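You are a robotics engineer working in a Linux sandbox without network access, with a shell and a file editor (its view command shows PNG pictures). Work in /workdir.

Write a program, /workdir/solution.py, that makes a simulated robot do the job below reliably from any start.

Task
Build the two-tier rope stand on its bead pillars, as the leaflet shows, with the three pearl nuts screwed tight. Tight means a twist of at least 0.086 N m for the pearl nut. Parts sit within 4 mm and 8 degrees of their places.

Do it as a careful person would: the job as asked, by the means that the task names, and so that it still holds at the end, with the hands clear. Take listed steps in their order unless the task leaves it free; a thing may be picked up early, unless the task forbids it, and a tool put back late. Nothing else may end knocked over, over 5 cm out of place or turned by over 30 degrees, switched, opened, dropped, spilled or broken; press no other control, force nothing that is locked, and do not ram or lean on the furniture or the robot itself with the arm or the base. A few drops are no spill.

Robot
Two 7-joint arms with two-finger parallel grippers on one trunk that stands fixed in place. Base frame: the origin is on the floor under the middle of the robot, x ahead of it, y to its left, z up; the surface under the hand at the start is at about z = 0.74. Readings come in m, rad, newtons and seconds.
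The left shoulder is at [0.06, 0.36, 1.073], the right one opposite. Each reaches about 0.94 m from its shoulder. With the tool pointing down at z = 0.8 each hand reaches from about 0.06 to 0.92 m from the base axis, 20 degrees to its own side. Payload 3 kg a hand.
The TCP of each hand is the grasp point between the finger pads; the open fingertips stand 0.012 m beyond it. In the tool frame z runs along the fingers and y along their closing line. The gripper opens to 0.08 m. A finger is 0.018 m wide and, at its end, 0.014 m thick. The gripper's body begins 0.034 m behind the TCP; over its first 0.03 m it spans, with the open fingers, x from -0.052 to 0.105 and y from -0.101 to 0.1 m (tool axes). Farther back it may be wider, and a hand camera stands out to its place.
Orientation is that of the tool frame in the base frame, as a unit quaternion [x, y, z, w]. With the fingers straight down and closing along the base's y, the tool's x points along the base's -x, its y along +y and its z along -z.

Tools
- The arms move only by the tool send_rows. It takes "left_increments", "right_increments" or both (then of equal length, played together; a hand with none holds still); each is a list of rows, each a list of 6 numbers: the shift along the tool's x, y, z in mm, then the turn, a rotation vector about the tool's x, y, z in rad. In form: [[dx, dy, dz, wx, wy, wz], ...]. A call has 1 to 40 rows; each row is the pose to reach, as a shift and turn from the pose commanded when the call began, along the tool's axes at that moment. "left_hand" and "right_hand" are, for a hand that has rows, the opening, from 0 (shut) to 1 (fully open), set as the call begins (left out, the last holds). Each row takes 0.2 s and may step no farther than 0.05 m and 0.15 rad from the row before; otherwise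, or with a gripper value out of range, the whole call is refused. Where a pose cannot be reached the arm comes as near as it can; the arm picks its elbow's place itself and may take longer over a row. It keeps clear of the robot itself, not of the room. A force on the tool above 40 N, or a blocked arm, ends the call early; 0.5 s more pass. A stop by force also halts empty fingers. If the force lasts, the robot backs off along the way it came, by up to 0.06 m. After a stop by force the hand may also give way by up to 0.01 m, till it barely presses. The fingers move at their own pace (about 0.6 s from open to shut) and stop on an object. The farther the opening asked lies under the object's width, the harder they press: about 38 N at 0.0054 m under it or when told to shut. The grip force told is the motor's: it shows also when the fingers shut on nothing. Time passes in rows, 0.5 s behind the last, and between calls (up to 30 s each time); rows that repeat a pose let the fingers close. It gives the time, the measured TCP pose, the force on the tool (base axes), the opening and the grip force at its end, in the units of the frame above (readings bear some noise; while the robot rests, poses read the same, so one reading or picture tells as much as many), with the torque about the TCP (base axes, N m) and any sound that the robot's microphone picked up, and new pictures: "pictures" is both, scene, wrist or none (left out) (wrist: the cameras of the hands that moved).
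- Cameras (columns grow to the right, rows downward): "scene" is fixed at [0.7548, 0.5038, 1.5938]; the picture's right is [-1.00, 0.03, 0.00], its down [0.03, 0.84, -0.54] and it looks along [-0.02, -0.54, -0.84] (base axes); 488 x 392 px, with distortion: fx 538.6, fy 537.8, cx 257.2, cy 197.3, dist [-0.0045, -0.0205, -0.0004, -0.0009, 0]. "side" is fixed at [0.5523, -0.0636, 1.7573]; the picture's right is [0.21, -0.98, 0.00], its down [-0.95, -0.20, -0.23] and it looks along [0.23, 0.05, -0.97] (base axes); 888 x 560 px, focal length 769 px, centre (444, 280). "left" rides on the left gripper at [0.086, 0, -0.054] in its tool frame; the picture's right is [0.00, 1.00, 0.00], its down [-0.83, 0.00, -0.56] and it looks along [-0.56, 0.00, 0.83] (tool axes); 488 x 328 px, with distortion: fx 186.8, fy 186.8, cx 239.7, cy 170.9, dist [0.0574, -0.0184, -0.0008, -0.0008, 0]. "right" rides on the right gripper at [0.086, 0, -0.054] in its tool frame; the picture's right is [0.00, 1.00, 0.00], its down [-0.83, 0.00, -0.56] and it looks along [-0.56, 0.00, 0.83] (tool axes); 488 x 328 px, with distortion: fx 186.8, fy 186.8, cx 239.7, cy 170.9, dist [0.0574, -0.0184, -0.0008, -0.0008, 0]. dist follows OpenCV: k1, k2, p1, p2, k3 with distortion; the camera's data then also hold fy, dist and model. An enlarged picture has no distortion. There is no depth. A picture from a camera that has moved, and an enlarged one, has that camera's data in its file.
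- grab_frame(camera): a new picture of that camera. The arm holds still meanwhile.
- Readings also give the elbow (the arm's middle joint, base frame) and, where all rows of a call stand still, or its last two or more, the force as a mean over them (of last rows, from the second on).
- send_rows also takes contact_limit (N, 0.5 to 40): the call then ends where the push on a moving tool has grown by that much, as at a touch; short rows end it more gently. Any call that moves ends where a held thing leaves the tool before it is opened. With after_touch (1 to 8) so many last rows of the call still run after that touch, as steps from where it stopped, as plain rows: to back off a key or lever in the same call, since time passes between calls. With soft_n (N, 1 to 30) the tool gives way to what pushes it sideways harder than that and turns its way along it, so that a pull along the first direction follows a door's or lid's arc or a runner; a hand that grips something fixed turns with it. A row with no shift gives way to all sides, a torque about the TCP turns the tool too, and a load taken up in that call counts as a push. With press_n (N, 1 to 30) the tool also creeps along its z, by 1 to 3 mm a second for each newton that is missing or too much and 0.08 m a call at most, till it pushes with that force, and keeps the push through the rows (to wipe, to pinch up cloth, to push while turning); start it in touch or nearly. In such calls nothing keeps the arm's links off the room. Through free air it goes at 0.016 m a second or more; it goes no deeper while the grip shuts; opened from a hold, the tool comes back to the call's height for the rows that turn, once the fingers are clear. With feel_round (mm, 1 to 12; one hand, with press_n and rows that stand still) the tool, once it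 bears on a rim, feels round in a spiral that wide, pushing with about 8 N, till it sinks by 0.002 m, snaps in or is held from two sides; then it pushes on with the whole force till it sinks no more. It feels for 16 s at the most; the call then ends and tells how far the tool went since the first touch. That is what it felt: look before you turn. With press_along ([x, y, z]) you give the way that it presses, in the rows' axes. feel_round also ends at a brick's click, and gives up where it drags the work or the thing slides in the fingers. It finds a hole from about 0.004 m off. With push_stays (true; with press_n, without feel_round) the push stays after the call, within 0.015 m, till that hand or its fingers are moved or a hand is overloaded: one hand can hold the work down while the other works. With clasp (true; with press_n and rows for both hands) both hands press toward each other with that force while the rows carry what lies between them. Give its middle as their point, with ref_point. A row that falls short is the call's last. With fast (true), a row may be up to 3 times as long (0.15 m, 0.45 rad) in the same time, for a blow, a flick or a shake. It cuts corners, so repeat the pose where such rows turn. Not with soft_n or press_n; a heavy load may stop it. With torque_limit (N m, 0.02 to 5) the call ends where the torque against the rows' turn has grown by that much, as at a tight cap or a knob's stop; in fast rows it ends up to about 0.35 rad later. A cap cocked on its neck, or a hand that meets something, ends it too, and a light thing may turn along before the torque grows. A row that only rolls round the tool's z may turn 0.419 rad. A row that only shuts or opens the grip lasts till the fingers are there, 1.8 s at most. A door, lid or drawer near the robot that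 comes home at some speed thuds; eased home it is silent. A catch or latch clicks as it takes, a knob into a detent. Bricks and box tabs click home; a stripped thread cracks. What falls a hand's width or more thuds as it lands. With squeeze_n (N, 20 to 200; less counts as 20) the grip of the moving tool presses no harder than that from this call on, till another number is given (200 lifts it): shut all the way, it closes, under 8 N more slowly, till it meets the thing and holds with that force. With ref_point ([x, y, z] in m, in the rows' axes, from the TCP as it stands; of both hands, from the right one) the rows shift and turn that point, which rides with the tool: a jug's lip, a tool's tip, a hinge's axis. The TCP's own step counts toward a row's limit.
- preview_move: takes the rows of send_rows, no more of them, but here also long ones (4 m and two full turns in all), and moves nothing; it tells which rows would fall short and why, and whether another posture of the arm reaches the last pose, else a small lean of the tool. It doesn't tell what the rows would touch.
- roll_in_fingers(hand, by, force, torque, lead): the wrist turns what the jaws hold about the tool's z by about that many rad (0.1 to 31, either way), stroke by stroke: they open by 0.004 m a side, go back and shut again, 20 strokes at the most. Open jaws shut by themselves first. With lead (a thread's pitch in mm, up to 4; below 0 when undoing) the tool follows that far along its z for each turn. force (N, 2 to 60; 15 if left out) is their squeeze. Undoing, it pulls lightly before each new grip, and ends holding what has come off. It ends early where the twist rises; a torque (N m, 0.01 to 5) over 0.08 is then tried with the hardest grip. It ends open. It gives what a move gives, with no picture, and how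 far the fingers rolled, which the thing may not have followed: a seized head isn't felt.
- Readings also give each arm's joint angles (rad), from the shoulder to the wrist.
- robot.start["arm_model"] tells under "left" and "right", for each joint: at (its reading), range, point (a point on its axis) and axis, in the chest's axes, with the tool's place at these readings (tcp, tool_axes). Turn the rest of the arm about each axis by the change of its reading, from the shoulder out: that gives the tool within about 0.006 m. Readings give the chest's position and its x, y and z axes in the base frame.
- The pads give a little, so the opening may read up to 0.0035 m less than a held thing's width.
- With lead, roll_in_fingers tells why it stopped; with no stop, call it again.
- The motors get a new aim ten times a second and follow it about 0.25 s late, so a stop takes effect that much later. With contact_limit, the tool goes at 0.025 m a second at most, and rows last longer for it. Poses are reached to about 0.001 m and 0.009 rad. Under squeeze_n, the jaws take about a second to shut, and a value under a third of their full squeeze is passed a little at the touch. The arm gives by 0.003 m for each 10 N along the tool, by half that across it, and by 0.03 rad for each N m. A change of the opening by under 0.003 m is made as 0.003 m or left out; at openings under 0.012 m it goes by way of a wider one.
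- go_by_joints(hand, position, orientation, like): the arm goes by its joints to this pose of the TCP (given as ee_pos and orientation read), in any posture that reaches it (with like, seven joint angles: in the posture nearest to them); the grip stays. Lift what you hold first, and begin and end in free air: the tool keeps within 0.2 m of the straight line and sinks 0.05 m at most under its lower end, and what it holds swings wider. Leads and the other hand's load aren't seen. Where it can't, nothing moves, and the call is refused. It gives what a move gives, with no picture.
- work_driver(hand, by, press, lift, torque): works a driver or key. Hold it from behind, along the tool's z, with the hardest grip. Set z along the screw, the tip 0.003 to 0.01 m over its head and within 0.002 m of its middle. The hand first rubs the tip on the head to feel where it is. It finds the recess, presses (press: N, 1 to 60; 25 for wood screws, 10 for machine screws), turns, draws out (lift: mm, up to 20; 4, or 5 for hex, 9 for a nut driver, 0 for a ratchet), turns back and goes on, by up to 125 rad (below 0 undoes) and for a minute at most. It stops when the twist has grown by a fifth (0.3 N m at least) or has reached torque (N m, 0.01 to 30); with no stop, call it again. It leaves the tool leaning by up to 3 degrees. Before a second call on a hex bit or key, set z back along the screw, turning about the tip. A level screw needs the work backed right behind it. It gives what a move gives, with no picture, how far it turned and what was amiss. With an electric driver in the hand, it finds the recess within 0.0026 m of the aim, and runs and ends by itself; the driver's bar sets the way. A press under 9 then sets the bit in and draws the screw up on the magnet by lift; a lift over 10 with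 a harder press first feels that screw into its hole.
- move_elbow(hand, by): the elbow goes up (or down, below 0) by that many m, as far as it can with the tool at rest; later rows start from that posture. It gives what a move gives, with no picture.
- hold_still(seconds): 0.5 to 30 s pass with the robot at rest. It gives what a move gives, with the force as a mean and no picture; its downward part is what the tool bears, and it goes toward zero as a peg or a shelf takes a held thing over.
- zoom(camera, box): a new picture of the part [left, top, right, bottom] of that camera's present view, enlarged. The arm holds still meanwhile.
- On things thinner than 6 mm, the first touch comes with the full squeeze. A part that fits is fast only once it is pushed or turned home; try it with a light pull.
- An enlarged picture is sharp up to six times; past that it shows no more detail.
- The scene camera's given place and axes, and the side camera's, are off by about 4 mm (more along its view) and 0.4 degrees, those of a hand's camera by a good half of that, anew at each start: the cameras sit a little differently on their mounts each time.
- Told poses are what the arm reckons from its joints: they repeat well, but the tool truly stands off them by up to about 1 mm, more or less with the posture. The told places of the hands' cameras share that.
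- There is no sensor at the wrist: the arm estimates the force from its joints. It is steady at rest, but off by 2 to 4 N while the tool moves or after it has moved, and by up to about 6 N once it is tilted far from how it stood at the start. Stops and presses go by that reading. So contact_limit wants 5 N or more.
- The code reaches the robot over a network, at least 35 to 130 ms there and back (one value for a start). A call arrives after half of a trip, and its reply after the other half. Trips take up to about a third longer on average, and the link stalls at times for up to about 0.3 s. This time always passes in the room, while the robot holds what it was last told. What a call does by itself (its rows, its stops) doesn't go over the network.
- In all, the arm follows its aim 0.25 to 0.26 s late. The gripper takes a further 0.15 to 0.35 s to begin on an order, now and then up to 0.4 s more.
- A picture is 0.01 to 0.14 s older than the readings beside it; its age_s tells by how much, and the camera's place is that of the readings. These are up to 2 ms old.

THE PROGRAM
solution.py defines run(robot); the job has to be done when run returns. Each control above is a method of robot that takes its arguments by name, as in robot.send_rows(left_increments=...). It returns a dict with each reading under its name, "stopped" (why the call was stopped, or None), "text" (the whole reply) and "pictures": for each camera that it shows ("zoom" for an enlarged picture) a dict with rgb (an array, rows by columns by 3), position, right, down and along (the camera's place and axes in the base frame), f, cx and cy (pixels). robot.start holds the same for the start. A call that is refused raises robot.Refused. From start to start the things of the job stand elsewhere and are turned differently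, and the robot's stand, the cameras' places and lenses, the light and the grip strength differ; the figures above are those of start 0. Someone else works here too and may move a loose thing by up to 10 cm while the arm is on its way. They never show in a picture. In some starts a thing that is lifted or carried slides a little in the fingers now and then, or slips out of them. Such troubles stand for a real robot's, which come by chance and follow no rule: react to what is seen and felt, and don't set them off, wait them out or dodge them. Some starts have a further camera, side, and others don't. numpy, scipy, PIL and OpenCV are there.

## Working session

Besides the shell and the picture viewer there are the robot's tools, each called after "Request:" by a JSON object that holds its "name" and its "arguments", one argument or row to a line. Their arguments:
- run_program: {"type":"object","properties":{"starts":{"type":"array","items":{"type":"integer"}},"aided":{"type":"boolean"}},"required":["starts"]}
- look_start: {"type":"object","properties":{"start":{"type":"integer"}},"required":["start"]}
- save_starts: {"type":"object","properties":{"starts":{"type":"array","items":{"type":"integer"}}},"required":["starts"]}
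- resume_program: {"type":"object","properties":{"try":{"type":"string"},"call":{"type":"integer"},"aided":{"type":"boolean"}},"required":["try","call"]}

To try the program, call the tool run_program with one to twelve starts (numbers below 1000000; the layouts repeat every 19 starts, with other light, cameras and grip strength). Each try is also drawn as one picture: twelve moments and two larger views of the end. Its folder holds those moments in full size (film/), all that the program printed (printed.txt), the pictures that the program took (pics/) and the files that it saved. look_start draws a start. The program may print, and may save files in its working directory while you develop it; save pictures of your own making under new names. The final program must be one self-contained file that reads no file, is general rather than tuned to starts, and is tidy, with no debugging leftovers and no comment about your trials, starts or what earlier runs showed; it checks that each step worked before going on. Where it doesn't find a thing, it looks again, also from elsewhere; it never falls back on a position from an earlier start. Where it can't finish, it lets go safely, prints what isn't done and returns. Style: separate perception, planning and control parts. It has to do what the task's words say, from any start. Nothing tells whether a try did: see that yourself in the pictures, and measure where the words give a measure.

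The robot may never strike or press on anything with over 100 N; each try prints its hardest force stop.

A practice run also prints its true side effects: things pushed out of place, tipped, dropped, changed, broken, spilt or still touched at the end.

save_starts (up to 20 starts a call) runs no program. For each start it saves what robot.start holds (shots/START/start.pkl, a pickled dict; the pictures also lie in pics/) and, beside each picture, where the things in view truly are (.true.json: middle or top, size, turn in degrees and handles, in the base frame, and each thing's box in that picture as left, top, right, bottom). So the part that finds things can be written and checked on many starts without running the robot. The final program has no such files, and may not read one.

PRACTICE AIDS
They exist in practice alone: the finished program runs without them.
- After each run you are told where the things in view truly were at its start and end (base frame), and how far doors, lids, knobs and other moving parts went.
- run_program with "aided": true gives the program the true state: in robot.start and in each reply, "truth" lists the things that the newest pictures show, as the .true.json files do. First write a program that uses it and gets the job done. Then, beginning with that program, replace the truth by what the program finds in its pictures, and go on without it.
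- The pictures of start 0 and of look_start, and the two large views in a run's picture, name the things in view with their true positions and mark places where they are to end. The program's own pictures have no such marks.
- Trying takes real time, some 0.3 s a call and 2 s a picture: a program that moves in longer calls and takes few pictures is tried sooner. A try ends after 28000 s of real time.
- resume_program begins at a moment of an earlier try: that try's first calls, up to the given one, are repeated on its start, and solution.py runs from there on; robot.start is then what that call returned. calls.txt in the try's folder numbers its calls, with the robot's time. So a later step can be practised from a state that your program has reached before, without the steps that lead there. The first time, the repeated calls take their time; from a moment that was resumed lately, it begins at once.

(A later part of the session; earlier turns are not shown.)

View /workdir/runs/028_start2012/film.png

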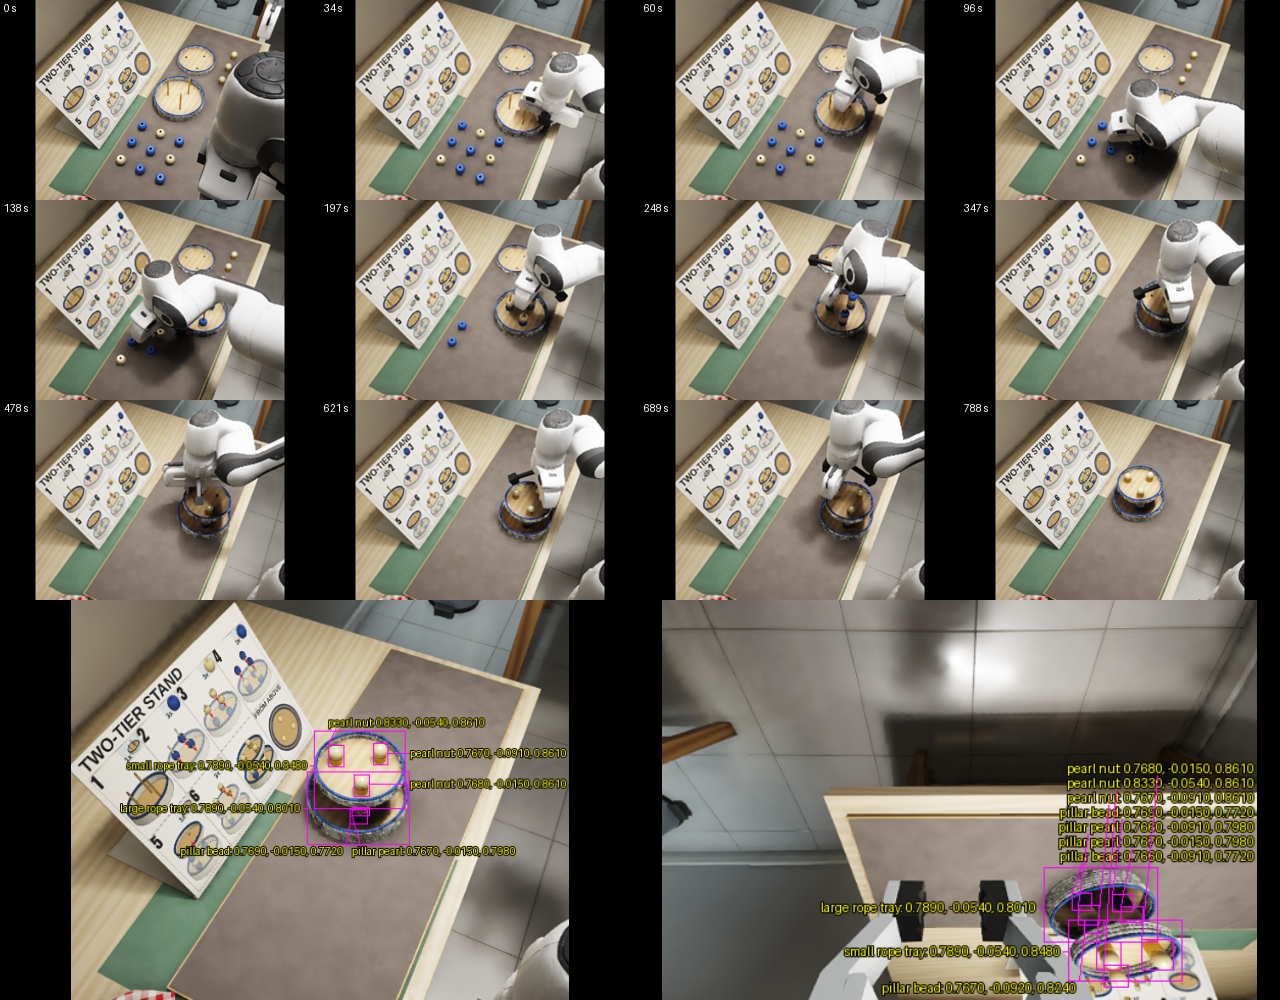

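View /workdir/runs/028_start2006/film.png

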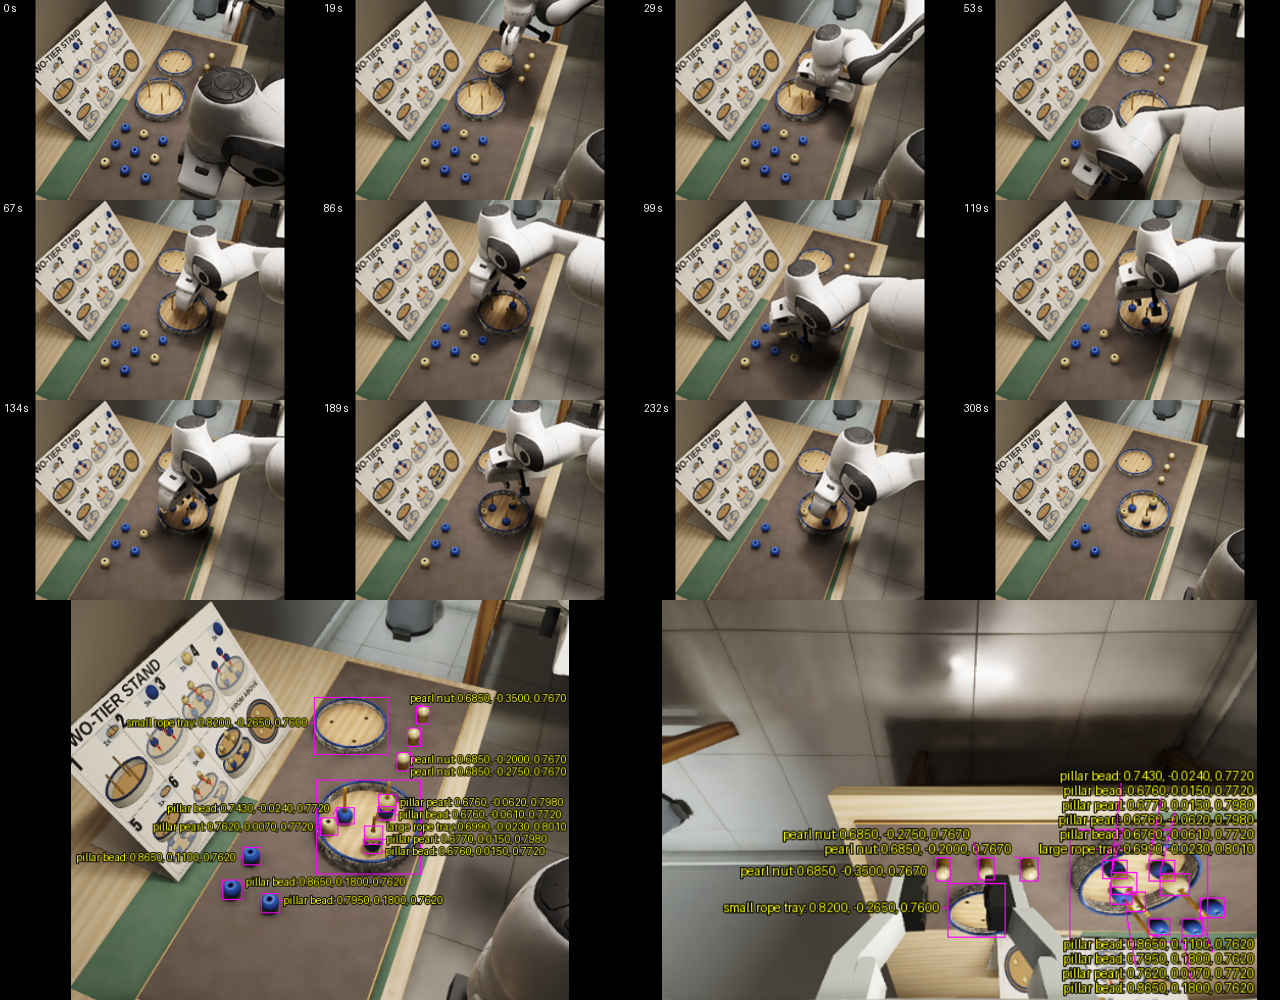

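```bash
cd /workdir && for s in 2001 2004 2006 2007; do echo == $s; cat runs/028_start$s/printed.txt; done
```

```text
== 2001
Setback: the pearl bead slipped out of the fingers.
Setback: the nut slipped out of the fingers.
Setback: no clear way for the right hand.
The stand is built; its nuts took 0.22, 0.27, 0.25 N m.
== 2004
Setback: the fingers met something beside the pearl bead.
The stand is built; its nuts took 0.24, 0.31, 0.27 N m.
== 2006
Setback: the pearl bead slipped out of the fingers.
Setback: the pearl bead cannot be taken hold of.
Setback: the pearl bead cannot be taken hold of.
Setback: the pearl bead cannot be taken hold of.
Setback: the pearl bead cannot be taken hold of.
Setback: the pearl bead cannot be taken hold of.
Setback: the pearl bead cannot be taken hold of.
Setback: the pearl bead cannot be taken hold of.
Setback: the pearl bead cannot be taken hold of.
Setback: the pearl bead cannot be taken hold of.
Setback: the pearl bead cannot be taken hold of.
Setback: the pearl bead cannot be taken hold of.
Setback: the pearl bead cannot be taken hold of.
Setback: the pearl bead cannot be taken hold of.
Setback: the pearl bead cannot be taken hold of.
Not done: 4 bead(s) not threaded, 1 small tray not put on, 3 nut(s) not screwed tight.
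== 2007
Setback: the blue bead slipped out of the fingers.
The stand is built; its nuts took 0.23, 0.25, 0.30 N m.
```

```bash
cd /workdir && wc -l src/* && cat src/a_head.py src/c_plan.py
```

```text
  265 src/a_head.py
  200 src/b1_view.py
  109 src/b2_shapes.py
  175 src/b3_find.py
  212 src/b4_eye.py
  344 src/c_plan.py
  124 src/d_hand.py
  432 src/e_job.py
 1861 total
"""Builds the two-tier rope stand: three pillars of beads, the small tray, three pearl nuts.

The file has four parts: what is known of the parts and the hand, perception,
planning, and control (the hands, then the steps of the job).
Lengths are in metres, angles in radians, places in the base frame.
"""
from collections import Counter
from contextlib import suppress
from dataclasses import dataclass, field
from functools import cached_property, partial, reduce
from itertools import combinations_with_replacement, product

import cv2
import numpy as np
from scipy.spatial.distance import cdist
from scipy.spatial.transform import Rotation

# ======================================================================================
# The parts and the hand
# ======================================================================================

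NAMES = {"large": "large tray", "small": "small tray", "blue": "blue bead", "pearl": "pearl bead", "nut": "nut"}
LAYERS = ("blue", "pearl", "blue")  # the leaflet's order of beads, from below

BEAD_RADIUS, BEAD_HEIGHT, BEAD_FACE = 0.0154, 0.026, 0.0096
BALL_RADIUS, BALL_HEIGHT, COLLAR_RADIUS, COLLAR_HEIGHT = 0.013, 0.023, 0.012, 0.015
ROD_RADIUS, ROD_TOP, ROD_CIRCLE, STUD_LENGTH = 0.00295, 0.1035, 0.044, 0.009
ROPE_RADIUS = 0.0028
THREAD_PITCH, THREAD_TRAVEL = 0.001, 0.006
TIGHT = 0.086  # N m

# Of the trays: the blue rope's centre line, and the top of the floor.
RIM_RADIUS = {"large": 0.089, "small": 0.075}
RIM_HEIGHT = {"large": 0.0346, "small": 0.0198}
FLOOR = {"large": 0.010, "small": 0.006}
PILLAR_TOP = FLOOR["large"] + len(LAYERS) * BEAD_HEIGHT

# The height of each thing's place over the ground, when it stands and when it lies on its side.
STANDING = {"blue": BEAD_HEIGHT / 2, "pearl": BEAD_HEIGHT / 2, "nut": BALL_HEIGHT, "large": 0.0, "small": 0.0}
LYING = {"blue": BEAD_RADIUS, "pearl": BEAD_RADIUS, "nut": BALL_RADIUS}

TABLE_HEIGHT = 0.74
FULL_OPENING = 0.08
FINGERTIP = 0.012  # how far the fingers reach beyond the TCP
UP = np.array([0.0, 0.0, 1.0])
THIRD = 2 * np.pi / 3


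class Setback(Exception):
    """A step did not work out; it may be tried again after a new look."""


def unit(v):
    return v / np.linalg.norm(v, axis=-1, keepdims=True)


def heading(angle):
    """Level unit vectors at these angles."""
    angle = np.asarray(angle, float)
    return np.stack([np.cos(angle), np.sin(angle), np.zeros_like(angle)], -1)


def circle(count):
    return heading(np.linspace(0, 2 * np.pi, count, endpoint=False))


def wrap(angle, period=2 * np.pi):
    return (angle + period / 2) % period - period / 2


def rotation(vector):
    return Rotation.from_rotvec(vector).as_matrix()


def apart(a, b):
    """The level distance between places."""
    return np.linalg.norm(np.asarray(a)[..., :2] - np.asarray(b)[..., :2], axis=-1)


def balls(places, radius):
    """Rows of x, y, z, radius."""
    places = np.reshape(places, (-1, 3))
    return np.c_[places, np.full(len(places), radius)]


def balls_of(things):
    return np.concatenate([np.zeros((0, 4))] + [thing.balls for thing in things])


def gap_between(some, others):
    """The least distance between two sets of balls."""
    return (cdist(some[:, :3], others[:, :3]) - some[:, 3:] - others[:, 3]).min(initial=np.inf)


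@dataclass(eq=False, frozen=True)
class Thing:
    """A rigid thing. The place is the middle of a bead or of a nut's pearl, or of a tray's underside."""
    kind: str
    place: np.ndarray
    turn: np.ndarray = field(default_factory=lambda: np.eye(3))

    @property
    def is_tray(self):
        return self.kind in RIM_RADIUS

    @property
    def axis(self):
        return self.turn[:, 2]

    @property
    def tilt(self):
        return np.arccos(np.clip(self.axis[2], -1, 1))

    @property
    def stands(self):
        return self.tilt < 0.05

    @property
    def yaw(self):
        return np.arctan2(self.turn[1, 0], self.turn[0, 0])

    @property
    def ground(self):
        """The height of what a bead or nut rests on."""
        return self.place[2] - (STANDING if self.stands else LYING)[self.kind]

    @cached_property
    def balls(self):
        """Balls that stand for its body."""
        if self.kind == "nut":
            return np.r_[balls(self.place, BALL_RADIUS), balls(self.at(-0.013 * UP), 0.0135)]
        if not self.is_tray:
            return balls(self.place, BEAD_RADIUS + 0.0005)
        radius = RIM_RADIUS[self.kind]
        wall = [radius * circle(90) + height * UP for height in np.arange(RIM_HEIGHT[self.kind], 0.002, -0.0056)]
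        floor = np.mgrid[-6:7, -6:7, 0:1].reshape(3, -1).T * 0.014
        floor = floor[np.linalg.norm(floor, axis=1) < radius] + (FLOOR[self.kind] - 0.004) * UP
        return balls(self.at(np.concatenate(wall + [floor])), ROPE_RADIUS + 0.0003)

    def at(self, local):
        return self.place + np.asarray(local) @ self.turn.T

    def sites(self, height):
        """A tray's three rods or holes, at this height over its underside."""
        return self.at(ROD_CIRCLE * circle(3) + height * UP)

    def moved(self, shift, spin=(0.0, 0.0, 0.0)):
        return Thing(self.kind, self.place + shift, rotation(spin) @ self.turn)

    def flipped(self):
        return self.moved(0.0, np.pi * self.turn[:, 0])

    def within(self, frame):
        """The same thing in the axes of another."""
        return Thing(self.kind, (self.place - frame.place) @ frame.turn, frame.turn.T @ self.turn)

    def on(self, frame):
        """Undoes `within`."""
        return Thing(self.kind, frame.at(self.place), frame.turn @ self.turn)


@dataclass
class World:
    """What is believed to be where."""
    board: float = TABLE_HEIGHT
    stand: Thing = None  # the large tray with its rods
    stand_lost: bool = True
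    loose: list = field(default_factory=list)
    held: dict = field(default_factory=dict)  # by hand, in its tool frame
    first_places: list = field(default_factory=list)
    beads_on: list = field(default_factory=lambda: [0, 0, 0])
    top_on: bool = False
    nut_turn: dict = field(default_factory=dict)  # by rod: how far its nut has been turned
    snug: set = field(default_factory=set)
    tight: dict = field(default_factory=dict)  # by rod: the twist that its nut took

    def bead_seat(self, rod, layer):
        return Thing(LAYERS[layer], self.stand.sites(FLOOR["large"] + (layer + 0.5) * BEAD_HEIGHT)[rod])

    def top_seat(self):
        return Thing("small", self.stand.at(PILLAR_TOP * UP), self.stand.turn)

    def nut_seat(self, rod):
        """Where the nut is, or will be at first, on its way down the thread."""
        left = max(THREAD_TRAVEL - self.nut_turn.get(rod, 0.0) / (2 * np.pi) * THREAD_PITCH, 0.0)
        return Thing("nut", self.stand.sites(PILLAR_TOP + FLOOR["small"] + left + BALL_HEIGHT)[rod])

    def open_seats(self):
        """By rod, the seats that the leaflet fills next."""
        layer = min(self.beads_on)
        if layer < len(LAYERS):
            return {rod: self.bead_seat(rod, layer) for rod in range(3) if self.beads_on[rod] == layer}
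        if not self.top_on:
            return {0: self.top_seat()}
        return {rod: self.nut_seat(rod) for rod in range(3) if rod not in self.nut_turn}

    def fill(self, rod):
        """Notes that the open seat of this rod has its part."""
        kind = self.open_seats()[rod].kind
        if kind == "small":
            self.top_on = True
        elif kind == "nut":
            self.nut_turn[rod] = 0.0
        else:
            self.beads_on[rod] += 1

    def fitted(self):
        """All that is on the rods."""
        beads = [self.bead_seat(rod, layer) for rod in range(3) for layer in range(self.beads_on[rod])]
        return beads + ([self.top_seat()] if self.top_on else []) + [self.nut_seat(rod) for rod in self.nut_turn]

    def missing(self):
        """The kinds of which fewer are accounted for than the job takes."""
        known = Counter(thing.kind for thing in self.loose + self.fitted() + list(self.held.values()))
        return set(Counter(3 * LAYERS + ("small",) + 3 * ("nut",)) - known) | ({"large"} if self.stand_lost else set())

    def beside_stand(self):
        """The loose things that would not go along with the stand, as balls."""
        return balls_of(thing for thing in self.loose if apart(thing.place, self.stand.place) > RIM_RADIUS["large"])

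    def floors(self):
        """What a bead or nut may rest on besides the board, each as its middle and its radius, the uppermost last."""
        beside_board = [(np.r_[part.place[:2], TABLE_HEIGHT], 0.05) for part in self.loose
                        if not part.is_tray and part.ground < (self.board + TABLE_HEIGHT) / 2]
        trays = [thing for thing in [self.stand] + self.loose if thing and thing.is_tray and thing.stands]
        trays += [self.top_seat()] if self.top_on else []
        return beside_board + [(tray.at(FLOOR[tray.kind] * UP), RIM_RADIUS[tray.kind]) for tray in trays]

    def level_under(self, places):
        level = np.full(np.shape(places)[:-1], self.board)
        for middle, radius in self.floors():
            level = np.where(apart(places, middle) < radius, middle[2], level)
        return level

    def obstacles(self, without=()):
        """All that is on the board, as balls, less these loose things."""
        found = [balls_of(thing for thing in self.loose if thing not in without), balls_of(self.fitted())]
        if self.stand:
            heights = np.arange(ROD_TOP - ROD_RADIUS, FLOOR["large"], -0.006)
            found += [self.stand.balls, balls([self.stand.sites(height) for height in heights], ROD_RADIUS)]
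        return np.concatenate(found)


def tool_in(readings, side):
    turn = Rotation.from_quat(readings[side + "_orientation"]).as_matrix()
    return Thing("tool", np.array(readings[side + "_ee_pos"], float), turn)


def finger_boxes(opening):
    """The fingers as boxes in the tool frame, each as its low and its high corner."""
    boxes = []
    for thick, z_low, z_high in ((0.0145, -0.006, FINGERTIP), (0.021, -0.018, -0.006), (0.027, -0.034, -0.018)):
        boxes.append([(-0.01, opening / 2, z_low), (0.01, opening / 2 + thick, z_high)])
        boxes.append([(-0.01, -opening / 2 - thick, z_low), (0.01, -opening / 2, z_high)])
    return np.array(boxes)


BODY_BOXES = np.array([
    [(-0.026, -0.104, -0.110), (0.026, 0.104, -0.034)],  # palm
    [(-0.053, -0.018, -0.100), (-0.026, 0.018, -0.048)],  # block on its back
    [(0.072, -0.015, -0.085), (0.110, 0.015, -0.046)],  # camera
    [(0.026, -0.007, -0.110), (0.072, 0.007, -0.065)],  # its stalk
    [(-0.075, -0.090, -0.250), (0.075, 0.090, -0.110)],  # wrist
])



# ======================================================================================
# Planning
# ======================================================================================

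ARM_SPAN = 0.703  # from shoulder to wrist, with the elbow still a little bent
WRIST_BACK, WRIST_ASIDE, WRIST_RADIUS = 0.207, 0.088, 0.07
YAW_MIDDLE, YAW_PLAY = np.radians(47), np.radians(155)  # the last joint's range about the arm's bearing
INWARD_LEAN = np.radians(16)  # how far the fingers may point back towards the shoulder
LEANS = np.radians([0, -10, -18, -25, -32, -40, -50, 12, 25])
MARGIN, LEAST_MARGIN = 0.003, 0.001
PARKING = np.array([0.46, 0.33, 0.98])  # where the left hand waits while the right one works, and mirrored
HANDS_APART = 0.23

# By kind: the opening to come with, how far back the hand looks first, and where its fingertips pinch a wall.
OPENING = {"blue": 0.044, "pearl": 0.044, "nut": 0.04, "large": 0.026, "small": 0.024}
NARROW_OPENING = {"blue": 0.036, "pearl": 0.036, "nut": 0.032}
HOVER = {"blue": 0.05, "pearl": 0.05, "nut": 0.05, "large": 0.11, "small": 0.11}
PINCH_HEIGHT = {"large": 0.017, "small": 0.009}
STAGING = 0.018  # how far over a rod's tip a part is aimed


def make_pose(place, yaw, lean=0.0):
    """A pose is [x, y, z, yaw, lean, roll]. With all angles zero the fingers point down and close along y.

    A lean swings the fingers away from the hand's camera, towards the yaw's heading.
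    """
    return np.array([*place, yaw, lean, 0.0])


def tool_at(pose):
    turn = Rotation.from_euler("ZYX", [pose[3], -pose[4], pose[5]]).as_matrix()
    return Thing("tool", pose[:3], turn * [-1.0, 1.0, -1.0])


def shifted(pose, by):
    return pose + np.r_[by, 0.0, 0.0, 0.0]


def raised(pose, by):
    return shifted(pose, by * UP)


def backed(pose, by):
    return shifted(pose, -by * tool_at(pose).axis)


def in_hand(thing, pose):
    """A thing in the tool frame once it is gripped at this pose. A bead's top is the face nearer the palm."""
    held = thing.within(tool_at(pose))
    return held.flipped() if thing.kind in LAYERS and held.axis[2] > 0 else held


def rise_of(seat, world):
    """How far a thing goes down the rods from their tips to this seat."""
    return world.stand.place[2] + ROD_TOP - (seat.place[2] - STANDING[seat.kind])


def room_at(places, things):
    """The level distance from each place to the nearest of these balls."""
    return (cdist(places[:, :2], things[:, :2]) - things[:, 3]).min(1, initial=1.0)


def is_cramped(thing, world):
    """Whether a bead or nut lies in a tray or close by something."""
    return not thing.is_tray and gap_between(thing.balls, world.obstacles(without=[thing])) < 0.018


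def is_among_rods(part, world):
    return not world.top_on and apart(part.place, world.stand.place) < RIM_RADIUS["large"]


def opening_for(thing, world):
    return (NARROW_OPENING if is_cramped(thing, world) else OPENING)[thing.kind]


def roomy_spots(part, world):
    """Places near a part where the fingers would get at it, and the things that it can't be pushed through."""
    things = world.obstacles(without=[part])
    things = things[np.abs(things[:, 2] - part.place[2]) < 0.012]
    if is_among_rods(part, world):
        return world.stand.at(-0.052 * circle(3)), things
    spots = part.place + 0.03 * circle(12)
    return [spots[room_at(spots, things).argmax()]], things


class Planner:
    """Reach, clearance and the choice of poses for one arm."""

    def __init__(self, side, shoulder, world):
        self.shoulder, self.world = shoulder, world
        self.mirror = np.array([1, 1 if side == "left" else -1, 1])
        self.parking = PARKING * self.mirror
        self.tried = []  # poses that have not helped since the job last got on

    # ---- what the arm can do ----

    def bearing(self, place):
        return np.arctan2(place[1] - self.shoulder[1], place[0] - self.shoulder[0])

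    def middle_yaw(self, place):
        return self.bearing(place) - YAW_MIDDLE * self.mirror[1]

    def pose_of(self, tool):
        """The tool's pose, its yaw counted as the last joint would get there."""
        yaw, pitch, roll = Rotation.from_matrix(tool.turn * [-1.0, 1.0, -1.0]).as_euler("ZYX")
        middle = self.middle_yaw(tool.place)
        return np.r_[tool.place, middle + wrap(yaw - middle), -pitch, roll]

    def holding(self, held, target):
        """The pose that brings a held thing to the target's pose."""
        turn = target.turn @ held.turn.T
        return self.pose_of(Thing("tool", target.place - turn @ held.place, turn))

    def wrist(self, tool):
        flange = tool.place - WRIST_BACK * tool.axis
        inward = self.shoulder - flange
        return flange + WRIST_ASIDE * unit(inward - (inward @ tool.axis) * tool.axis)

    def reaches(self, pose, slack=0.0):
        tool, other_hand = tool_at(pose), self.parking * [1, -1, 1]
        return (np.linalg.norm(self.wrist(tool) - self.shoulder) <= ARM_SPAN + slack
                and abs(pose[3] - self.middle_yaw(pose)) <= YAW_PLAY + 15 * slack
                and tool.axis @ heading(self.bearing(pose)) >= -np.sin(INWARD_LEAN + 15 * slack)
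                and apart(tool.at([[0, 0, 0], [0, 0, -WRIST_BACK]]), other_hand).min() >= HANDS_APART - 2 * slack)

    def clearance(self, pose, opening, things, held=None):
        """The least gap from the hand, and what it holds, to these balls and to what is under it."""
        tool, boxes = tool_at(pose), np.r_[BODY_BOXES, finger_boxes(opening)]
        lowest = pose[2] + (boxes * tool.turn[2]).min(1).sum(1).min()
        local = (things[:, :3] - tool.place) @ tool.turn
        beside = np.maximum(np.maximum(boxes[:, None, 0] - local, local - boxes[:, None, 1]), 0)
        level = self.world.level_under(pose)
        gaps = [lowest - level + MARGIN, (np.linalg.norm(beside, axis=2) - things[:, 3]).min(initial=np.inf),
                gap_between(balls(self.wrist(tool), WRIST_RADIUS), things)]
        if held:
            load = np.c_[tool.at(held.balls[:, :3]), held.balls[:, 3]]
            gaps += [gap_between(load, things), (load[:, 2] - load[:, 3]).min() - min(level, self.world.board)]
        return min(gaps)

    def route(self, start, goal, opening, held=None):
        """Waypoints from start to goal: straight if that is clear, else over the things, turning nearer in."""
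        things = self.world.obstacles()
        wanted = min([0.012] + [self.clearance(pose, opening, things, held) - 0.001 for pose in (start, goal)])

        def is_clear(a, b):
            steps = int(max(np.linalg.norm(b[:3] - a[:3]) / 0.012, np.abs(b[3:] - a[3:]).max() / 0.12)) + 1
            least = max(wanted, MARGIN) if apart(a, b) > 0.01 else wanted
            return all(self.reaches(pose, slack=0.008) and self.clearance(pose, opening, things, held) >= least
                       for pose in np.linspace(a, b, steps + 1)[1:])

        options = [[goal]]
        for z in max(start[2], goal[2]) + np.arange(0.0, 0.19, 0.02):
            over_start, over_goal = raised(start, z - start[2]), raised(goal, z - goal[2])
            between = (over_start[:3] + over_goal[:3]) / 2
            between -= max(apart(between, self.shoulder) - 0.66, 0.0) * heading(self.bearing(between))
            upright = [make_pose(between, end[3]) for end in (start, goal)]
            options += [[over_start, over_goal, goal], [over_start, *upright, over_goal, goal]]
        return next((legs for legs in options if all(map(is_clear, [start] + legs, legs))), None)

    # ---- choosing poses; each choice is a cost and a pose, or infinity and None ----

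    def cheapest(self, options, surcharge):
        """The best of these (cost, pose) options, counting the surcharge that each pose turns out to have."""
        best_cost, best = np.inf, None
        for cost, pose in sorted(options, key=lambda option: option[0]):
            if cost >= best_cost:
                break
            if self.reaches(pose):
                cost += sum(apart(pose, old) < 0.03 and abs(pose[3] - old[3]) < 0.6 for old in self.tried)
                cost += surcharge(pose) if cost < best_cost else 0.0
                if cost < best_cost:
                    best_cost, best = cost, pose
        return best_cost, best

    def crowding(self, poses, opening, things, margin=MARGIN):
        """A cost for how tight it gets at these poses; infinite if any is blocked or out of reach."""
        least = 0.007
        for pose in poses:
            least = min(least, self.clearance(pose, opening, things))
            if least < margin or not self.reaches(pose):
                return np.inf
        return 150 * (0.007 - least)

    def effort(self, pose):
        """A cost for an awkward pose."""
        stretch = max(apart(pose, self.shoulder) - 0.7, 0.0)
        return 3 * np.hypot(pose[4], pose[5]) + 0.06 * abs(pose[3] - self.bearing(pose)) + stretch

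    def tray_grips(self, tray):
        """Poses that pinch a tray's wall."""
        leans = [0.0] if tray.stands else [0.0, 0.35, -0.35]
        for angle, across, lean in product(np.arange(24) * np.pi / 12, (np.pi / 2, -np.pi / 2), leans):
            height = PINCH_HEIGHT[tray.kind] + FINGERTIP + 0.008 * abs(lean)
            local = make_pose(RIM_RADIUS[tray.kind] * heading(angle) + height * UP, angle + across, lean)
            yield 0.0, self.pose_of(tool_at(local).on(tray))

    def part_grips(self, part):
        """Poses that close on a bead or nut, best across its axis; on a cramped one also tilted and off its middle."""
        along = np.arctan2(part.axis[1], part.axis[0])
        count, rolls, asides, back = 36, [0.0], [0.0], 0.005
        if is_cramped(part, self.world):
            count, rolls, asides, back = 72, [0.0, 0.35, -0.35], [0.0, 0.004, -0.004, 0.007, -0.007], 0.0075
        turns = [turn for turn in np.arange(count) * 2 * np.pi / count
                 if part.stands or part.kind != "nut" or abs(np.sin(turn)) < 0.3]
        for turn, lean, roll in product(turns, LEANS, rolls):
            pose = self.pose_of(tool_at(np.r_[part.place, turn + along * (not part.stands), lean, roll]))
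            tool = tool_at(pose)
            for aside in asides:
                place = tool.at([aside, 0.0, -max(back, 0.005 + 0.0035 * lean ** 2)])
                yield 3e4 * aside ** 2 + 2 * abs(tool.turn[:, 1] @ part.axis), np.r_[place, pose[3:]]

    def approach(self, thing):
        """The cost of going in for a thing, as a function of the pose that grips it."""
        things = self.world.obstacles(without=[] if thing.is_tray else [thing])
        opening, margin = opening_for(thing, self.world), LEAST_MARGIN if is_cramped(thing, self.world) else MARGIN

        def cost(pose):
            axis = tool_at(pose).axis
            way = [shifted(pose, -by * axis) for by in np.linspace(0, HOVER[thing.kind], 8)]
            return self.crowding(way + [raised(pose, 0.02)], opening, things, margin)
        return cost

    def grasp(self, thing, then=lambda held: 0.0):
        """Where to take hold of a thing; `then` tells what the next move would cost with it held so."""
        approach = self.approach(thing)

        def surcharge(pose):
            cost = approach(pose)
            return cost + then(in_hand(thing, pose)) if cost < np.inf else cost

        grips = self.tray_grips(thing) if thing.is_tray else self.part_grips(thing)
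        return self.cheapest([(fault + self.effort(pose), pose) for fault, pose in grips], surcharge)

    def nudge(self, part, push, opening):
        """From where a fingertip can give a part this level push."""
        things, way = self.world.obstacles(without=[part]), unit(push)
        behind = part.place - (part.balls[:, 3] - (part.balls[:, :3] - part.place) @ way).max() * way
        tips = [(0.0, 0.0145)] if opening == 0 else [(side * (opening / 2 + 0.007), 0.0075) for side in (1, -1)]
        options = []
        for quarter, lean, (y, half), height in product(range(4), (0, 0.25, -0.25, 0.5, -0.5), tips, (-0.002, 0.006)):
            tool = tool_at(make_pose(behind, np.arctan2(way[1], way[0]) + quarter * np.pi / 2, lean))
            tip = behind - (0.002 + (half if quarter % 2 else 0.01)) * way + height * UP
            pose = self.pose_of(tool.moved(tip - tool.at([0.0, y, FINGERTIP])))
            options.append((0.3 * self.effort(pose) + 30 * height, pose))
        return self.cheapest(options, lambda pose: 0.3 * self.crowding(
            [shifted(pose, share * push) for share in np.linspace(0, 1, 6)]
            + [raised(pose, by) for by in np.arange(0.01, 0.1, 0.015)], opening, things, LEAST_MARGIN))

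    def nudges(self, part):
        """Ways to push a part to where there is room, each as cost, pose, push and opening."""
        spots, things = roomy_spots(part, self.world)
        for spot, veer, opening in product(spots, np.arange(-3, 4) * 0.35, (0.0, FULL_OPENING)):
            wanted = np.r_[(spot - part.place)[:2], 0.0]
            length = np.clip(np.linalg.norm(wanted) * np.cos(veer), 0.012, 0.04)
            way = rotation(veer * UP) @ unit(wanted)
            if room_at(np.linspace(part.place, part.place + length * way, 6), things).min() > 0.008:
                cost, pose = self.nudge(part, (length + 0.003) * way, opening)
                yield cost + 40 * apart(part.place + length * way, spot), pose, (length + 0.003) * way, opening

    def seatings(self, held, seat):
        """The poses that put a held thing on its seat, in any of the turns that fit."""
        turns = np.arange(3) * THIRD if held.is_tray else np.arange(36) * np.pi / 18
        return [self.holding(held, seat.moved(0.0, turn * UP)) for turn in turns]

    def shortfall(self, pose, seat, things):
        """How far short of a seating pose the hand has to stop on its way down."""
        for by in np.linspace(rise_of(seat, self.world), 0, 24):
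            lower = raised(pose, by)
            if not self.reaches(lower) or self.clearance(lower, OPENING[seat.kind], things) < MARGIN:
                return by + 0.002
        return 0.0

    def seating(self, held, seat, yaw):
        """How to put a held thing on its seat, the yaw near this one. A bead may slide the last way alone."""
        things, rise = self.world.obstacles(), rise_of(seat, self.world)
        allowed = rise - 0.012 if seat.kind in LAYERS else 0.0
        unavoidable = max(rise - 0.042, 0.0)  # the rod's tip then comes to the palm

        def surcharge(seated):
            cost = self.crowding([raised(seated, STAGING)], OPENING[seat.kind], things)
            short = self.shortfall(raised(seated, -rise), seat, things) if cost < np.inf else np.inf
            return cost + 60 * max(short - unavoidable, 0.0) if short <= allowed else np.inf

        at_tips = [raised(pose, rise) for pose in self.seatings(held, seat)]
        options = [(0.06 * abs(pose[3] - yaw) + np.hypot(pose[4], pose[5]), pose) for pose in at_tips]
        return self.cheapest(options, surcharge)

    def free_spots(self, kind):
        """The roomiest places on the board, between those where things stood at first."""
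        spots = np.array([(a + b) / 2 for a, b in combinations_with_replacement(self.world.first_places, 2)])
        spots[:, 2] = self.world.board
        room = room_at(spots, self.world.obstacles()) - RIM_RADIUS.get(kind, 0.025)
        merit = np.minimum(room, 0.08) - 0.5 * np.abs(apart(spots, self.shoulder) - 0.7)
        return [spots[k] for k in np.argsort(-merit) if room[k] > 0.01][:6]

    def resting(self, held, like=None):
        """Where to set a held thing down so that it comes to stand.

        Given a pose, it is laid down with that pose's slant instead, its foot away from the arm.
        """
        things, options = self.world.obstacles(), []
        for (rank, spot), yaw in product(enumerate(self.free_spots(held.kind)), np.arange(12) * np.pi / 6):
            if like is None:  # a bead or nut rights itself from a small tilt
                pose = self.holding(held, Thing(held.kind, spot, rotation(yaw * UP)))
                leans = pose[4] - np.sign(pose[4]) * np.arange(0, 0.01 if held.is_tray else 0.4, 0.09)
            else:
                pose, leans = self.pose_of(tool_at(np.r_[spot, yaw, like[4:]])), [like[4]]
            for lean in leans:
                leaning = np.r_[0, 0, 0, pose[3], lean, pose[5]]
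                thing = held.on(tool_at(leaning))
                height = STANDING[held.kind] + 0.007 * np.sin(thing.tilt) if thing.tilt < 0.7 else LYING[held.kind]
                leaning = shifted(leaning, spot + (height + 0.001) * UP - thing.place)
                fault = 4 * thing.tilt if like is None else 1 + thing.axis @ heading(self.bearing(spot))
                options.append((0.05 * rank + fault + 0.2 * self.effort(leaning), leaning))
        return self.cheapest(options, lambda pose: self.crowding(
            [pose, raised(pose, 0.03), backed(pose, 0.03)], OPENING[held.kind], things))


def farthest_seat(world):
    """The rod to fill next: the one farthest from its parts, so that none is carried over a higher pillar."""
    def distance(rod):
        return sum(apart(thing.place, seats[rod].place) for thing in world.loose if thing.kind == seats[rod].kind)
    seats = world.open_seats()
    return max(seats, key=distance)


def work_spot(world, shoulders):
    """The nearest place for the large tray where upright hands of both arms reach all three rods, or None."""
    stand, others = world.stand, world.beside_stand()
    moves = np.mgrid[-50:21, -40:41, 0:1].reshape(3, -1).T * 0.004
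    stretch = np.max([apart(stand.sites(0) + moves[:, None], shoulder).max(1) for shoulder in shoulders], axis=0)
    moves, stretch = moves[stretch < 0.83], stretch[stretch < 0.83]
    room = room_at(stand.place + moves, others) - RIM_RADIUS["large"]
    cost = np.linalg.norm(moves, axis=1) + 4 * np.maximum(stretch - 0.783, 0) + 3 * np.maximum(0.031 - room, 0)
    spots = stand.place + moves[np.argsort(cost)]
    return next((spot for spot in spots if can_slide(world, spot)), None)


def can_slide(world, spot):
    """Whether the stand can be slid straight to this spot."""
    room = room_at(np.linspace(world.stand.place, spot, 15), world.beside_stand()) - RIM_RADIUS["large"]
    return room.min() >= min(0.011, room[0] - 0.001)
```

```bash
cd /workdir && sed -n 1,400p src/e_job.py
```

```text
# ======================================================================================
# Control: the steps of the job
# ======================================================================================

PATIENCE = 14  # steps in a row that may pass without the job getting on
SQUEEZE = {"blue": 25, "pearl": 25, "nut": 25, "large": 25, "small": 60}

# From where the left hand looks around (x, y, yaw), and mirrored the right one.
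VANTAGES = [(0.72, 0.17, 0.0), (0.74, 0.17, -3.1), (0.72, 0.0, -1.6), (0.6, 0.1, 0.0), (0.68, 0.36, 0.0)]
VANTAGE_HEIGHT = 0.95

NUT_GRIP = 0.0085  # of the TCP over the pearl's middle, so that the open fingers pass over the tray's rim
NUT_OPENING = 0.034
FIRST_TURN, STROKE, NIP = 0.5, 4.8, 0.8
FREE_TURN = 2 * np.pi * THREAD_TRAVEL / THREAD_PITCH - 3.0  # a nut is sure to run freely for so long
PRESSING = {"press_n": 10, "push_stays": True}  # keeps the stand from turning with a nut
SLIP_SINK = 0.0009  # a nip sinks by more than this only if the fingers slip round the nut
HARD_SQUEEZE = 40


class Job:
    """Does the leaflet's steps one by one, each by what the world shows at the time."""

    def __init__(self, robot):
        start = robot.start
        chest = Thing("chest", np.array(start["chest position"]), np.transpose(start["chest axes"]))
        shoulders = {side: chest.at(start["arm_model"][side]["point"][0]) for side in ("left", "right")}
        self.world = World()
        self.shoulders = list(shoulders.values())
        self.hands = [Hand(robot, side, self.world, shoulders) for side in shoulders]
        self.active = None  # the hand that is over the board
        self.home = None  # the stand as it stood before it was first slid
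        self.setbacks = (Setback, robot.Refused, ValueError, cv2.error)  # the last two: a picture that nothing fits

    # ---- the order of things ----

    def build(self):
        """Takes step after step; after a setback it gets clear, looks around and goes on from what it finds."""
        best, tries, upset = -1, 0, True
        while tries < PATIENCE:
            tries += 1
            try:
                if upset:
                    self.get_clear()
                    self.survey()
                    tries += 2 * bool(self.world.missing())  # a search in vain counts thrice
                    self.empty_hands()
                step = self.next_step()
                if step is None:
                    return
                step()
                upset = False
            except self.setbacks as setback:
                print(f"Setback: {setback}.")
                upset = True
            progress = len(self.world.fitted()) + len(self.world.snug) + len(self.world.tight)
            if progress > best:
                best, tries = progress, 0
                for hand in self.hands:
                    hand.plan.tried.clear()

    def next_step(self):
        world = self.world
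        if world.stand_lost:
            raise Setback("the large tray is not to be seen")
        if len(world.tight) == 3:
            return self.slide_home if self.home and can_slide(world, self.home.place) else None
        if max(apart(world.stand.sites(0), shoulder).max() for shoulder in self.shoulders) > 0.795:
            spot = work_spot(world, self.shoulders)
            if spot is not None and apart(spot, world.stand.place) > 0.012:
                return partial(self.slide_stand, world.stand.moved(spot - world.stand.place))
        if len(world.snug) == 3:
            return partial(self.tighten_nut, min(world.snug - world.tight.keys()))
        for rod in world.nut_turn.keys() - world.snug:
            return partial(self.screw_nut, rod)
        return partial(self.put_on, farthest_seat(world))

    def undone(self):
        world = self.world
        counts = [(9 - sum(world.beads_on), "bead(s) not threaded"), (1 - world.top_on, "small tray not put on"),
                  (3 - len(world.tight), "nut(s) not screwed tight")]
        return [f"{count} {what}" for count, what in counts if count]

    def finish(self):
        """Sets down whatever is still held and takes both hands away."""
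        for step in [self.get_clear, self.empty_hands] + [partial(self.park, hand) for hand in self.hands]:
            try:
                step()
            except self.setbacks as setback:
                print(f"Setback: {setback}.")

    # ---- getting about and looking around ----

    def park(self, hand):
        hand.travel(make_pose(hand.plan.parking, 0.0))
        hand.unwind()

    def use(self, hand):
        """Takes the other hand out of the way."""
        if self.active not in (None, hand):
            self.park(self.active)
        self.active = hand

    def get_clear(self):
        """Lets go of whatever is not being carried, and rises."""
        hand = self.active
        if hand is None or hand.aim[2] > VANTAGE_HEIGHT - 0.02:
            return
        if not hand.held:
            hand.open(max(hand.opening + 0.012, OPENING["small"]))
        top = raised(hand.aim, VANTAGE_HEIGHT - 0.015 - hand.aim[2])
        while not hand.plan.reaches(top, slack=0.004) and apart(top, hand.plan.shoulder) > 0.6:
            top = shifted(top, -0.01 * heading(hand.plan.bearing(top)))
        hand.move(raised(hand.aim, min(0.04, top[2] - hand.aim[2])), top, step=0.015)

    def survey(self):
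        """Looks from one place after another till all parts are accounted for."""
        world = self.world
        if self.active and self.active.eye.calibrated and world.missing():
            self.active.eye.search()
        for x, y, yaw in VANTAGES:
            for hand in sorted(self.hands, key=lambda hand: hand is not self.active):
                if hand.eye.calibrated and not world.missing():
                    continue
                side = hand.plan.mirror[1]
                self.use(hand)
                hand.travel(make_pose([x, side * y, VANTAGE_HEIGHT], side * yaw), None if hand.held else FULL_OPENING)
                if not hand.eye.calibrated:
                    hand.eye.calibrate()
                hand.eye.search()
        if not world.first_places and not world.stand_lost:
            world.first_places = [thing.place for thing in world.loose + [world.stand]]

    # ---- taking and leaving things ----

    def choose(self, things, then=None):
        """The free hand, the thing and the pose for the cheapest grasp, or None."""
        choices = []
        for hand, thing in product([hand for hand in self.hands if not hand.held], things):
            cost, pose = hand.plan.grasp(thing, *[partial(then, hand)] if then else [])
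            if pose is not None:
                choices.append((cost + 0.3 * (hand is not self.active), hand, thing, pose))
        return min(choices, key=lambda choice: choice[0])[1:] if choices else None

    def grip(self, hand, thing, pose, measure):
        """Closes on a thing where `measure` finds it from close by. Gives it as it is then held."""
        self.use(hand)
        hand.plan.tried.append(pose)
        planned, hover = thing.within(tool_at(pose)), HOVER[thing.kind]
        hand.travel(backed(pose, hover), opening_for(thing, self.world))
        thing = measure()
        pose = hand.plan.holding(planned, thing)
        if hand.plan.approach(thing)(pose) == np.inf:
            raise Setback(f"there is no room to take the {NAMES[thing.kind]} this way")
        hand.move(backed(pose, hover), backed(pose, 0.035))
        if hand.feel(pose) > 0.003:
            raise Setback(f"the fingers met something beside the {NAMES[thing.kind]}")
        hand.shut(SQUEEZE[thing.kind])
        if not hand.grips(thing.kind):
            raise Setback(f"the fingers missed the {NAMES[thing.kind]}")
        return thing

    def pick_up(self, hand, thing, pose):
        world = self.world
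        thing = self.grip(hand, thing, pose, partial(hand.eye.measure_loose, thing))
        held = in_hand(thing, hand.pose)
        world.held[hand.side] = held if thing.is_tray else held.moved([0.0, -held.place[1], 0.0])
        world.loose.remove(thing)
        hand.move(raised(hand.aim, 0.025), step=0.015)

    def set_down(self, hand):
        """Stands the held thing on a free spot; if it can't stand yet, lays it where it can be stood up next."""
        self.use(hand)
        held = hand.held
        _, pose = hand.plan.resting(held)
        if pose is None and not held.is_tray:
            _, pose = hand.plan.resting(held, like=hand.aim)
        if pose is None:
            raise Setback(f"there is no place to set the {NAMES[held.kind]} down")
        hand.plan.tried.append(pose)
        hand.travel(raised(pose, 0.03))
        if hand.feel(pose) > 0.006:
            raise Setback(f"the place for the {NAMES[held.kind]} is not free")
        hand.open(OPENING[held.kind])
        hand.move(backed(hand.aim, 0.03))
        self.get_clear()
        self.survey()

    def empty_hands(self):
        for hand in self.hands:
            if hand.held:
                self.set_down(hand)

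    def nudge(self, part):
        """Pushes a bead or nut with a fingertip to where there is more room. Tells whether it could."""
        options = [(*option, hand) for hand in self.hands for option in hand.plan.nudges(part) if option[0] < np.inf]
        if not options:
            return False
        _, pose, push, opening, hand = min(options, key=lambda option: option[0])
        self.use(hand)
        hand.plan.tried.append(pose)
        hand.travel(raised(pose, 0.09), opening)
        self.world.loose.remove(part)
        if hand.feel(pose) > 0.004:
            raise Setback(f"the finger did not get behind the {NAMES[part.kind]}")
        hand.feel(shifted(pose, push))
        hand.move(pose, raised(pose, 0.09), step=0.01)
        self.survey()
        return True

    def slide_home(self):
        self.slide_stand(self.home, tries=3)
        self.home = None

    def slide_stand(self, goal, tries=1):
        """Slides the stand over the board by its uppermost rim. The first pinch may turn it; later ones don't."""
        world = self.world

        def rim():
            return world.top_seat() if world.top_on else world.stand

        def target():
            return Thing(rim().kind, np.r_[goal.place[:2], rim().place[2]], goal.turn)

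        def measure():
            hand.eye.look()
            hand.eye.measure_stand()
            hand.eye.note_parts()
            return rim()

        def cost_there(hand, held):
            there = hand.plan.holding(held, target())
            way = np.linspace(hand.plan.holding(held, rim()), there, 8)
            return hand.plan.crowding([*way, raised(there, 0.11)], OPENING["large"], balls_of(world.loose))

        choice = self.choose([rim()], cost_there)
        if choice is None:
            raise Setback("the stand cannot be taken hold of")
        hand, _, pose = choice
        for attempt in range(tries):
            self.grip(hand, rim(), pose, measure)
            self.home = self.home or world.stand
            pose = hand.plan.holding(rim().within(tool_at(hand.aim)), target())
            run_up = [shifted(pose, (pose[:3] - goal.place) * [0.15, 0.15, 0.0])] if attempt else []
            world.stand_lost = True
            hand.move(*run_up, pose, step=0.01)
            hand.open(OPENING[rim().kind])
            world.stand, world.stand_lost = goal, False
            hand.move(raised(hand.aim, HOVER[rim().kind]))
            measure()
            if apart(world.stand.place, goal.place) < 0.002 and abs(wrap(world.stand.yaw - goal.yaw)) < 0.04:
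                break

    # ---- putting parts on the rods ----

    def fetch(self, seat):
        """Picks up a part for this seat, or else moves one so that it can be picked up next."""
        def is_askew(held):
            return not held.is_tray and abs(held.axis[1]) > 0.05

        def cost_to_seat(hand, held):
            return np.inf if is_askew(held) else hand.plan.seating(held, seat, 0.0)[0] if held.is_tray else 0.0

        def cost_to_stand(hand, held):
            return np.inf if is_askew(held) else hand.plan.resting(held)[0]

        things = [thing for thing in self.world.loose if thing.kind == seat.kind]
        if not things:
            raise Setback(f"no {NAMES[seat.kind]} is to be seen")
        fallen_in = [thing for thing in things if is_among_rods(thing, self.world)]
        for group in (fallen_in, things):
            choice = self.choose([thing for thing in group if thing.stands], cost_to_seat)
            if choice:
                self.pick_up(*choice)
                return
            choice = self.choose(group, cost_to_stand) or self.choose(group)
            if choice:
                self.pick_up(*choice)
                self.set_down(choice[0])
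                return
            if any(self.nudge(thing) for thing in group if not thing.is_tray):
                return
        raise Setback(f"the {NAMES[seat.kind]} cannot be taken hold of")

    def aim_at_seat(self, hand, rod):
        """Carries the held part over its rod and aims it by sight. Gives the pose that has it at the rod's tip."""
        world, eye = self.world, hand.eye
        _, pose = hand.plan.seating(hand.held, world.open_seats()[rod], hand.aim[3])
        if pose is None:
            return None
        hand.plan.tried.append(pose)
        for _ in range(3):
            hand.travel(raised(pose, STAGING))
            eye.look()
            close = eye.measure_held()
            eye.measure_stand([] if hand.held.is_tray else [close, eye.close_up(world.stand.at(0.085 * UP), 0.07)])
            seat, earlier = world.open_seats()[rod], pose
            pose = min(hand.plan.seatings(hand.held, seat), key=lambda seated: abs(seated[3] - earlier[3]))
            pose = raised(pose, rise_of(seat, world))
            if np.linalg.norm(pose[:3] - earlier[:3]) < 0.005 and np.abs(pose[3:] - earlier[3:]).max() < 0.05:
                return pose
        raise Setback(f"the {NAMES[seat.kind]} does not keep its place in the fingers")

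    def put_on(self, rod):
        """Puts the next part on this rod, or the small tray on all three, and checks that it sits there."""
        world = self.world
        if not world.held:
            self.fetch(world.open_seats()[rod])
        hand = next((hand for hand in self.hands if hand.held), None)
        if hand is None:
            return
        self.use(hand)
        at_tip = self.aim_at_seat(hand, rod) if hand.held.kind == world.open_seats()[rod].kind else None
        if at_tip is None:
            self.set_down(hand)
            return

        seat = world.open_seats()[rod]
        rise = rise_of(seat, world)
        if seat.kind == "nut":  # it is to touch the thread
            depth, enough = rise + 0.003, 0.0025
        else:
            depth = rise - max(hand.plan.shortfall(raised(at_tip, -rise), seat, world.obstacles()), 0.001)
            enough = min(depth - 0.002, 0.012)
        hand.move(raised(at_tip, 0.005))
        for limit in (6.0, 12.0):
            hand.feel(raised(at_tip, -depth), limit)
            sunk = at_tip[2] - hand.pose[2]
            if sunk >= enough:
                break
        if sunk < (0.0 if seat.kind == "nut" else 0.007):
            raise Setback(f"the {NAMES[seat.kind]} does not go on")
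        if seat.kind == "nut":
            held = world.held.pop(hand.side)
            hand.move(hand.plan.holding(held, held.on(tool_at(hand.aim)).moved(0.0, -FIRST_TURN * UP)))
        hand.open(OPENING[seat.kind])
        hand.move(raised(hand.aim, sunk + (0.06 if seat.is_tray else STAGING)))
        hand.eye.look()
        if not hand.eye.sees_on(seat):
            raise Setback(f"the {NAMES[seat.kind]} is not on its seat")
        world.fill(rod)

    # ---- screwing ----

    def go_over_nut(self, rod, yaw_of):
        """Brings the nearer hand over a nut, turned as `yaw_of` its middle yaw tells. Gives the hand."""
        place = self.world.nut_seat(rod).place
        hand = min(self.hands, key=lambda hand: apart(place, hand.plan.shoulder) + 0.05 * (hand is not self.active))
        self.use(hand)
        hand.travel(make_pose(place + 0.05 * UP, yaw_of(hand.plan.middle_yaw(place))), NUT_OPENING)
        hand.eye.look()
        hand.eye.measure_stand()
        return hand

    def grip_nut(self, hand, rod, yaw, squeeze):
        """Closes on a nut where the last view shows it."""
        world = self.world
        seat = world.nut_seat(rod)
        nut = hand.eye.sees_on(seat)
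        if nut is None or world.nut_turn[rod] > 2 * FREE_TURN:
            del world.nut_turn[rod]
            world.snug.discard(rod)
            raise Setback("the nut is not going down its stud")
        world.stand = world.stand.moved(np.r_[nut.place[:2] - seat.place[:2], 0.0])
        pose = make_pose(world.nut_seat(rod).place + NUT_GRIP * UP, yaw)
        hand.move(raised(pose, 0.008), pose, step=0.015)
        hand.shut(squeeze)
        if not hand.grips("nut"):
            raise Setback("the fingers missed the nut")

    def screw_nut(self, rod):
        """Runs a nut down its stud stroke by stroke till it is snug."""
        world = self.world
        hand = self.go_over_nut(rod, lambda middle: middle + STROKE / 2)
        wound_back = hand.aim[3]
        while rod not in world.snug:
            self.grip_nut(hand, rod, wound_back, SQUEEZE["nut"])
            if world.nut_turn[rod] + STROKE < FREE_TURN:
                world.nut_turn[rod] += STROKE
                hand.spin(STROKE, sink=STROKE / (2 * np.pi) * THREAD_PITCH)
            else:
                self.nip_up(hand, rod)
            hand.open(NUT_OPENING)
            hand.move(raised(hand.aim, 0.012))
            if rod not in world.snug:
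                hand.spin(hand.aim[3] - wound_back)
                hand.eye.look()
        hand.move(raised(hand.aim, 0.03))

    def nip_up(self, hand, rod):
        """Turns a lightly gripped nut on in short nips till the fingers slip round it, which makes them sink."""
        hand.spin(0.0, **PRESSING)
        for _ in range(round(STROKE / NIP)):
            height = hand.pose[2]
            self.world.nut_turn[rod] += NIP
            hand.spin(NIP, rate=0.12, **PRESSING)
            if height - hand.pose[2] > SLIP_SINK:
                self.world.snug.add(rod)
```

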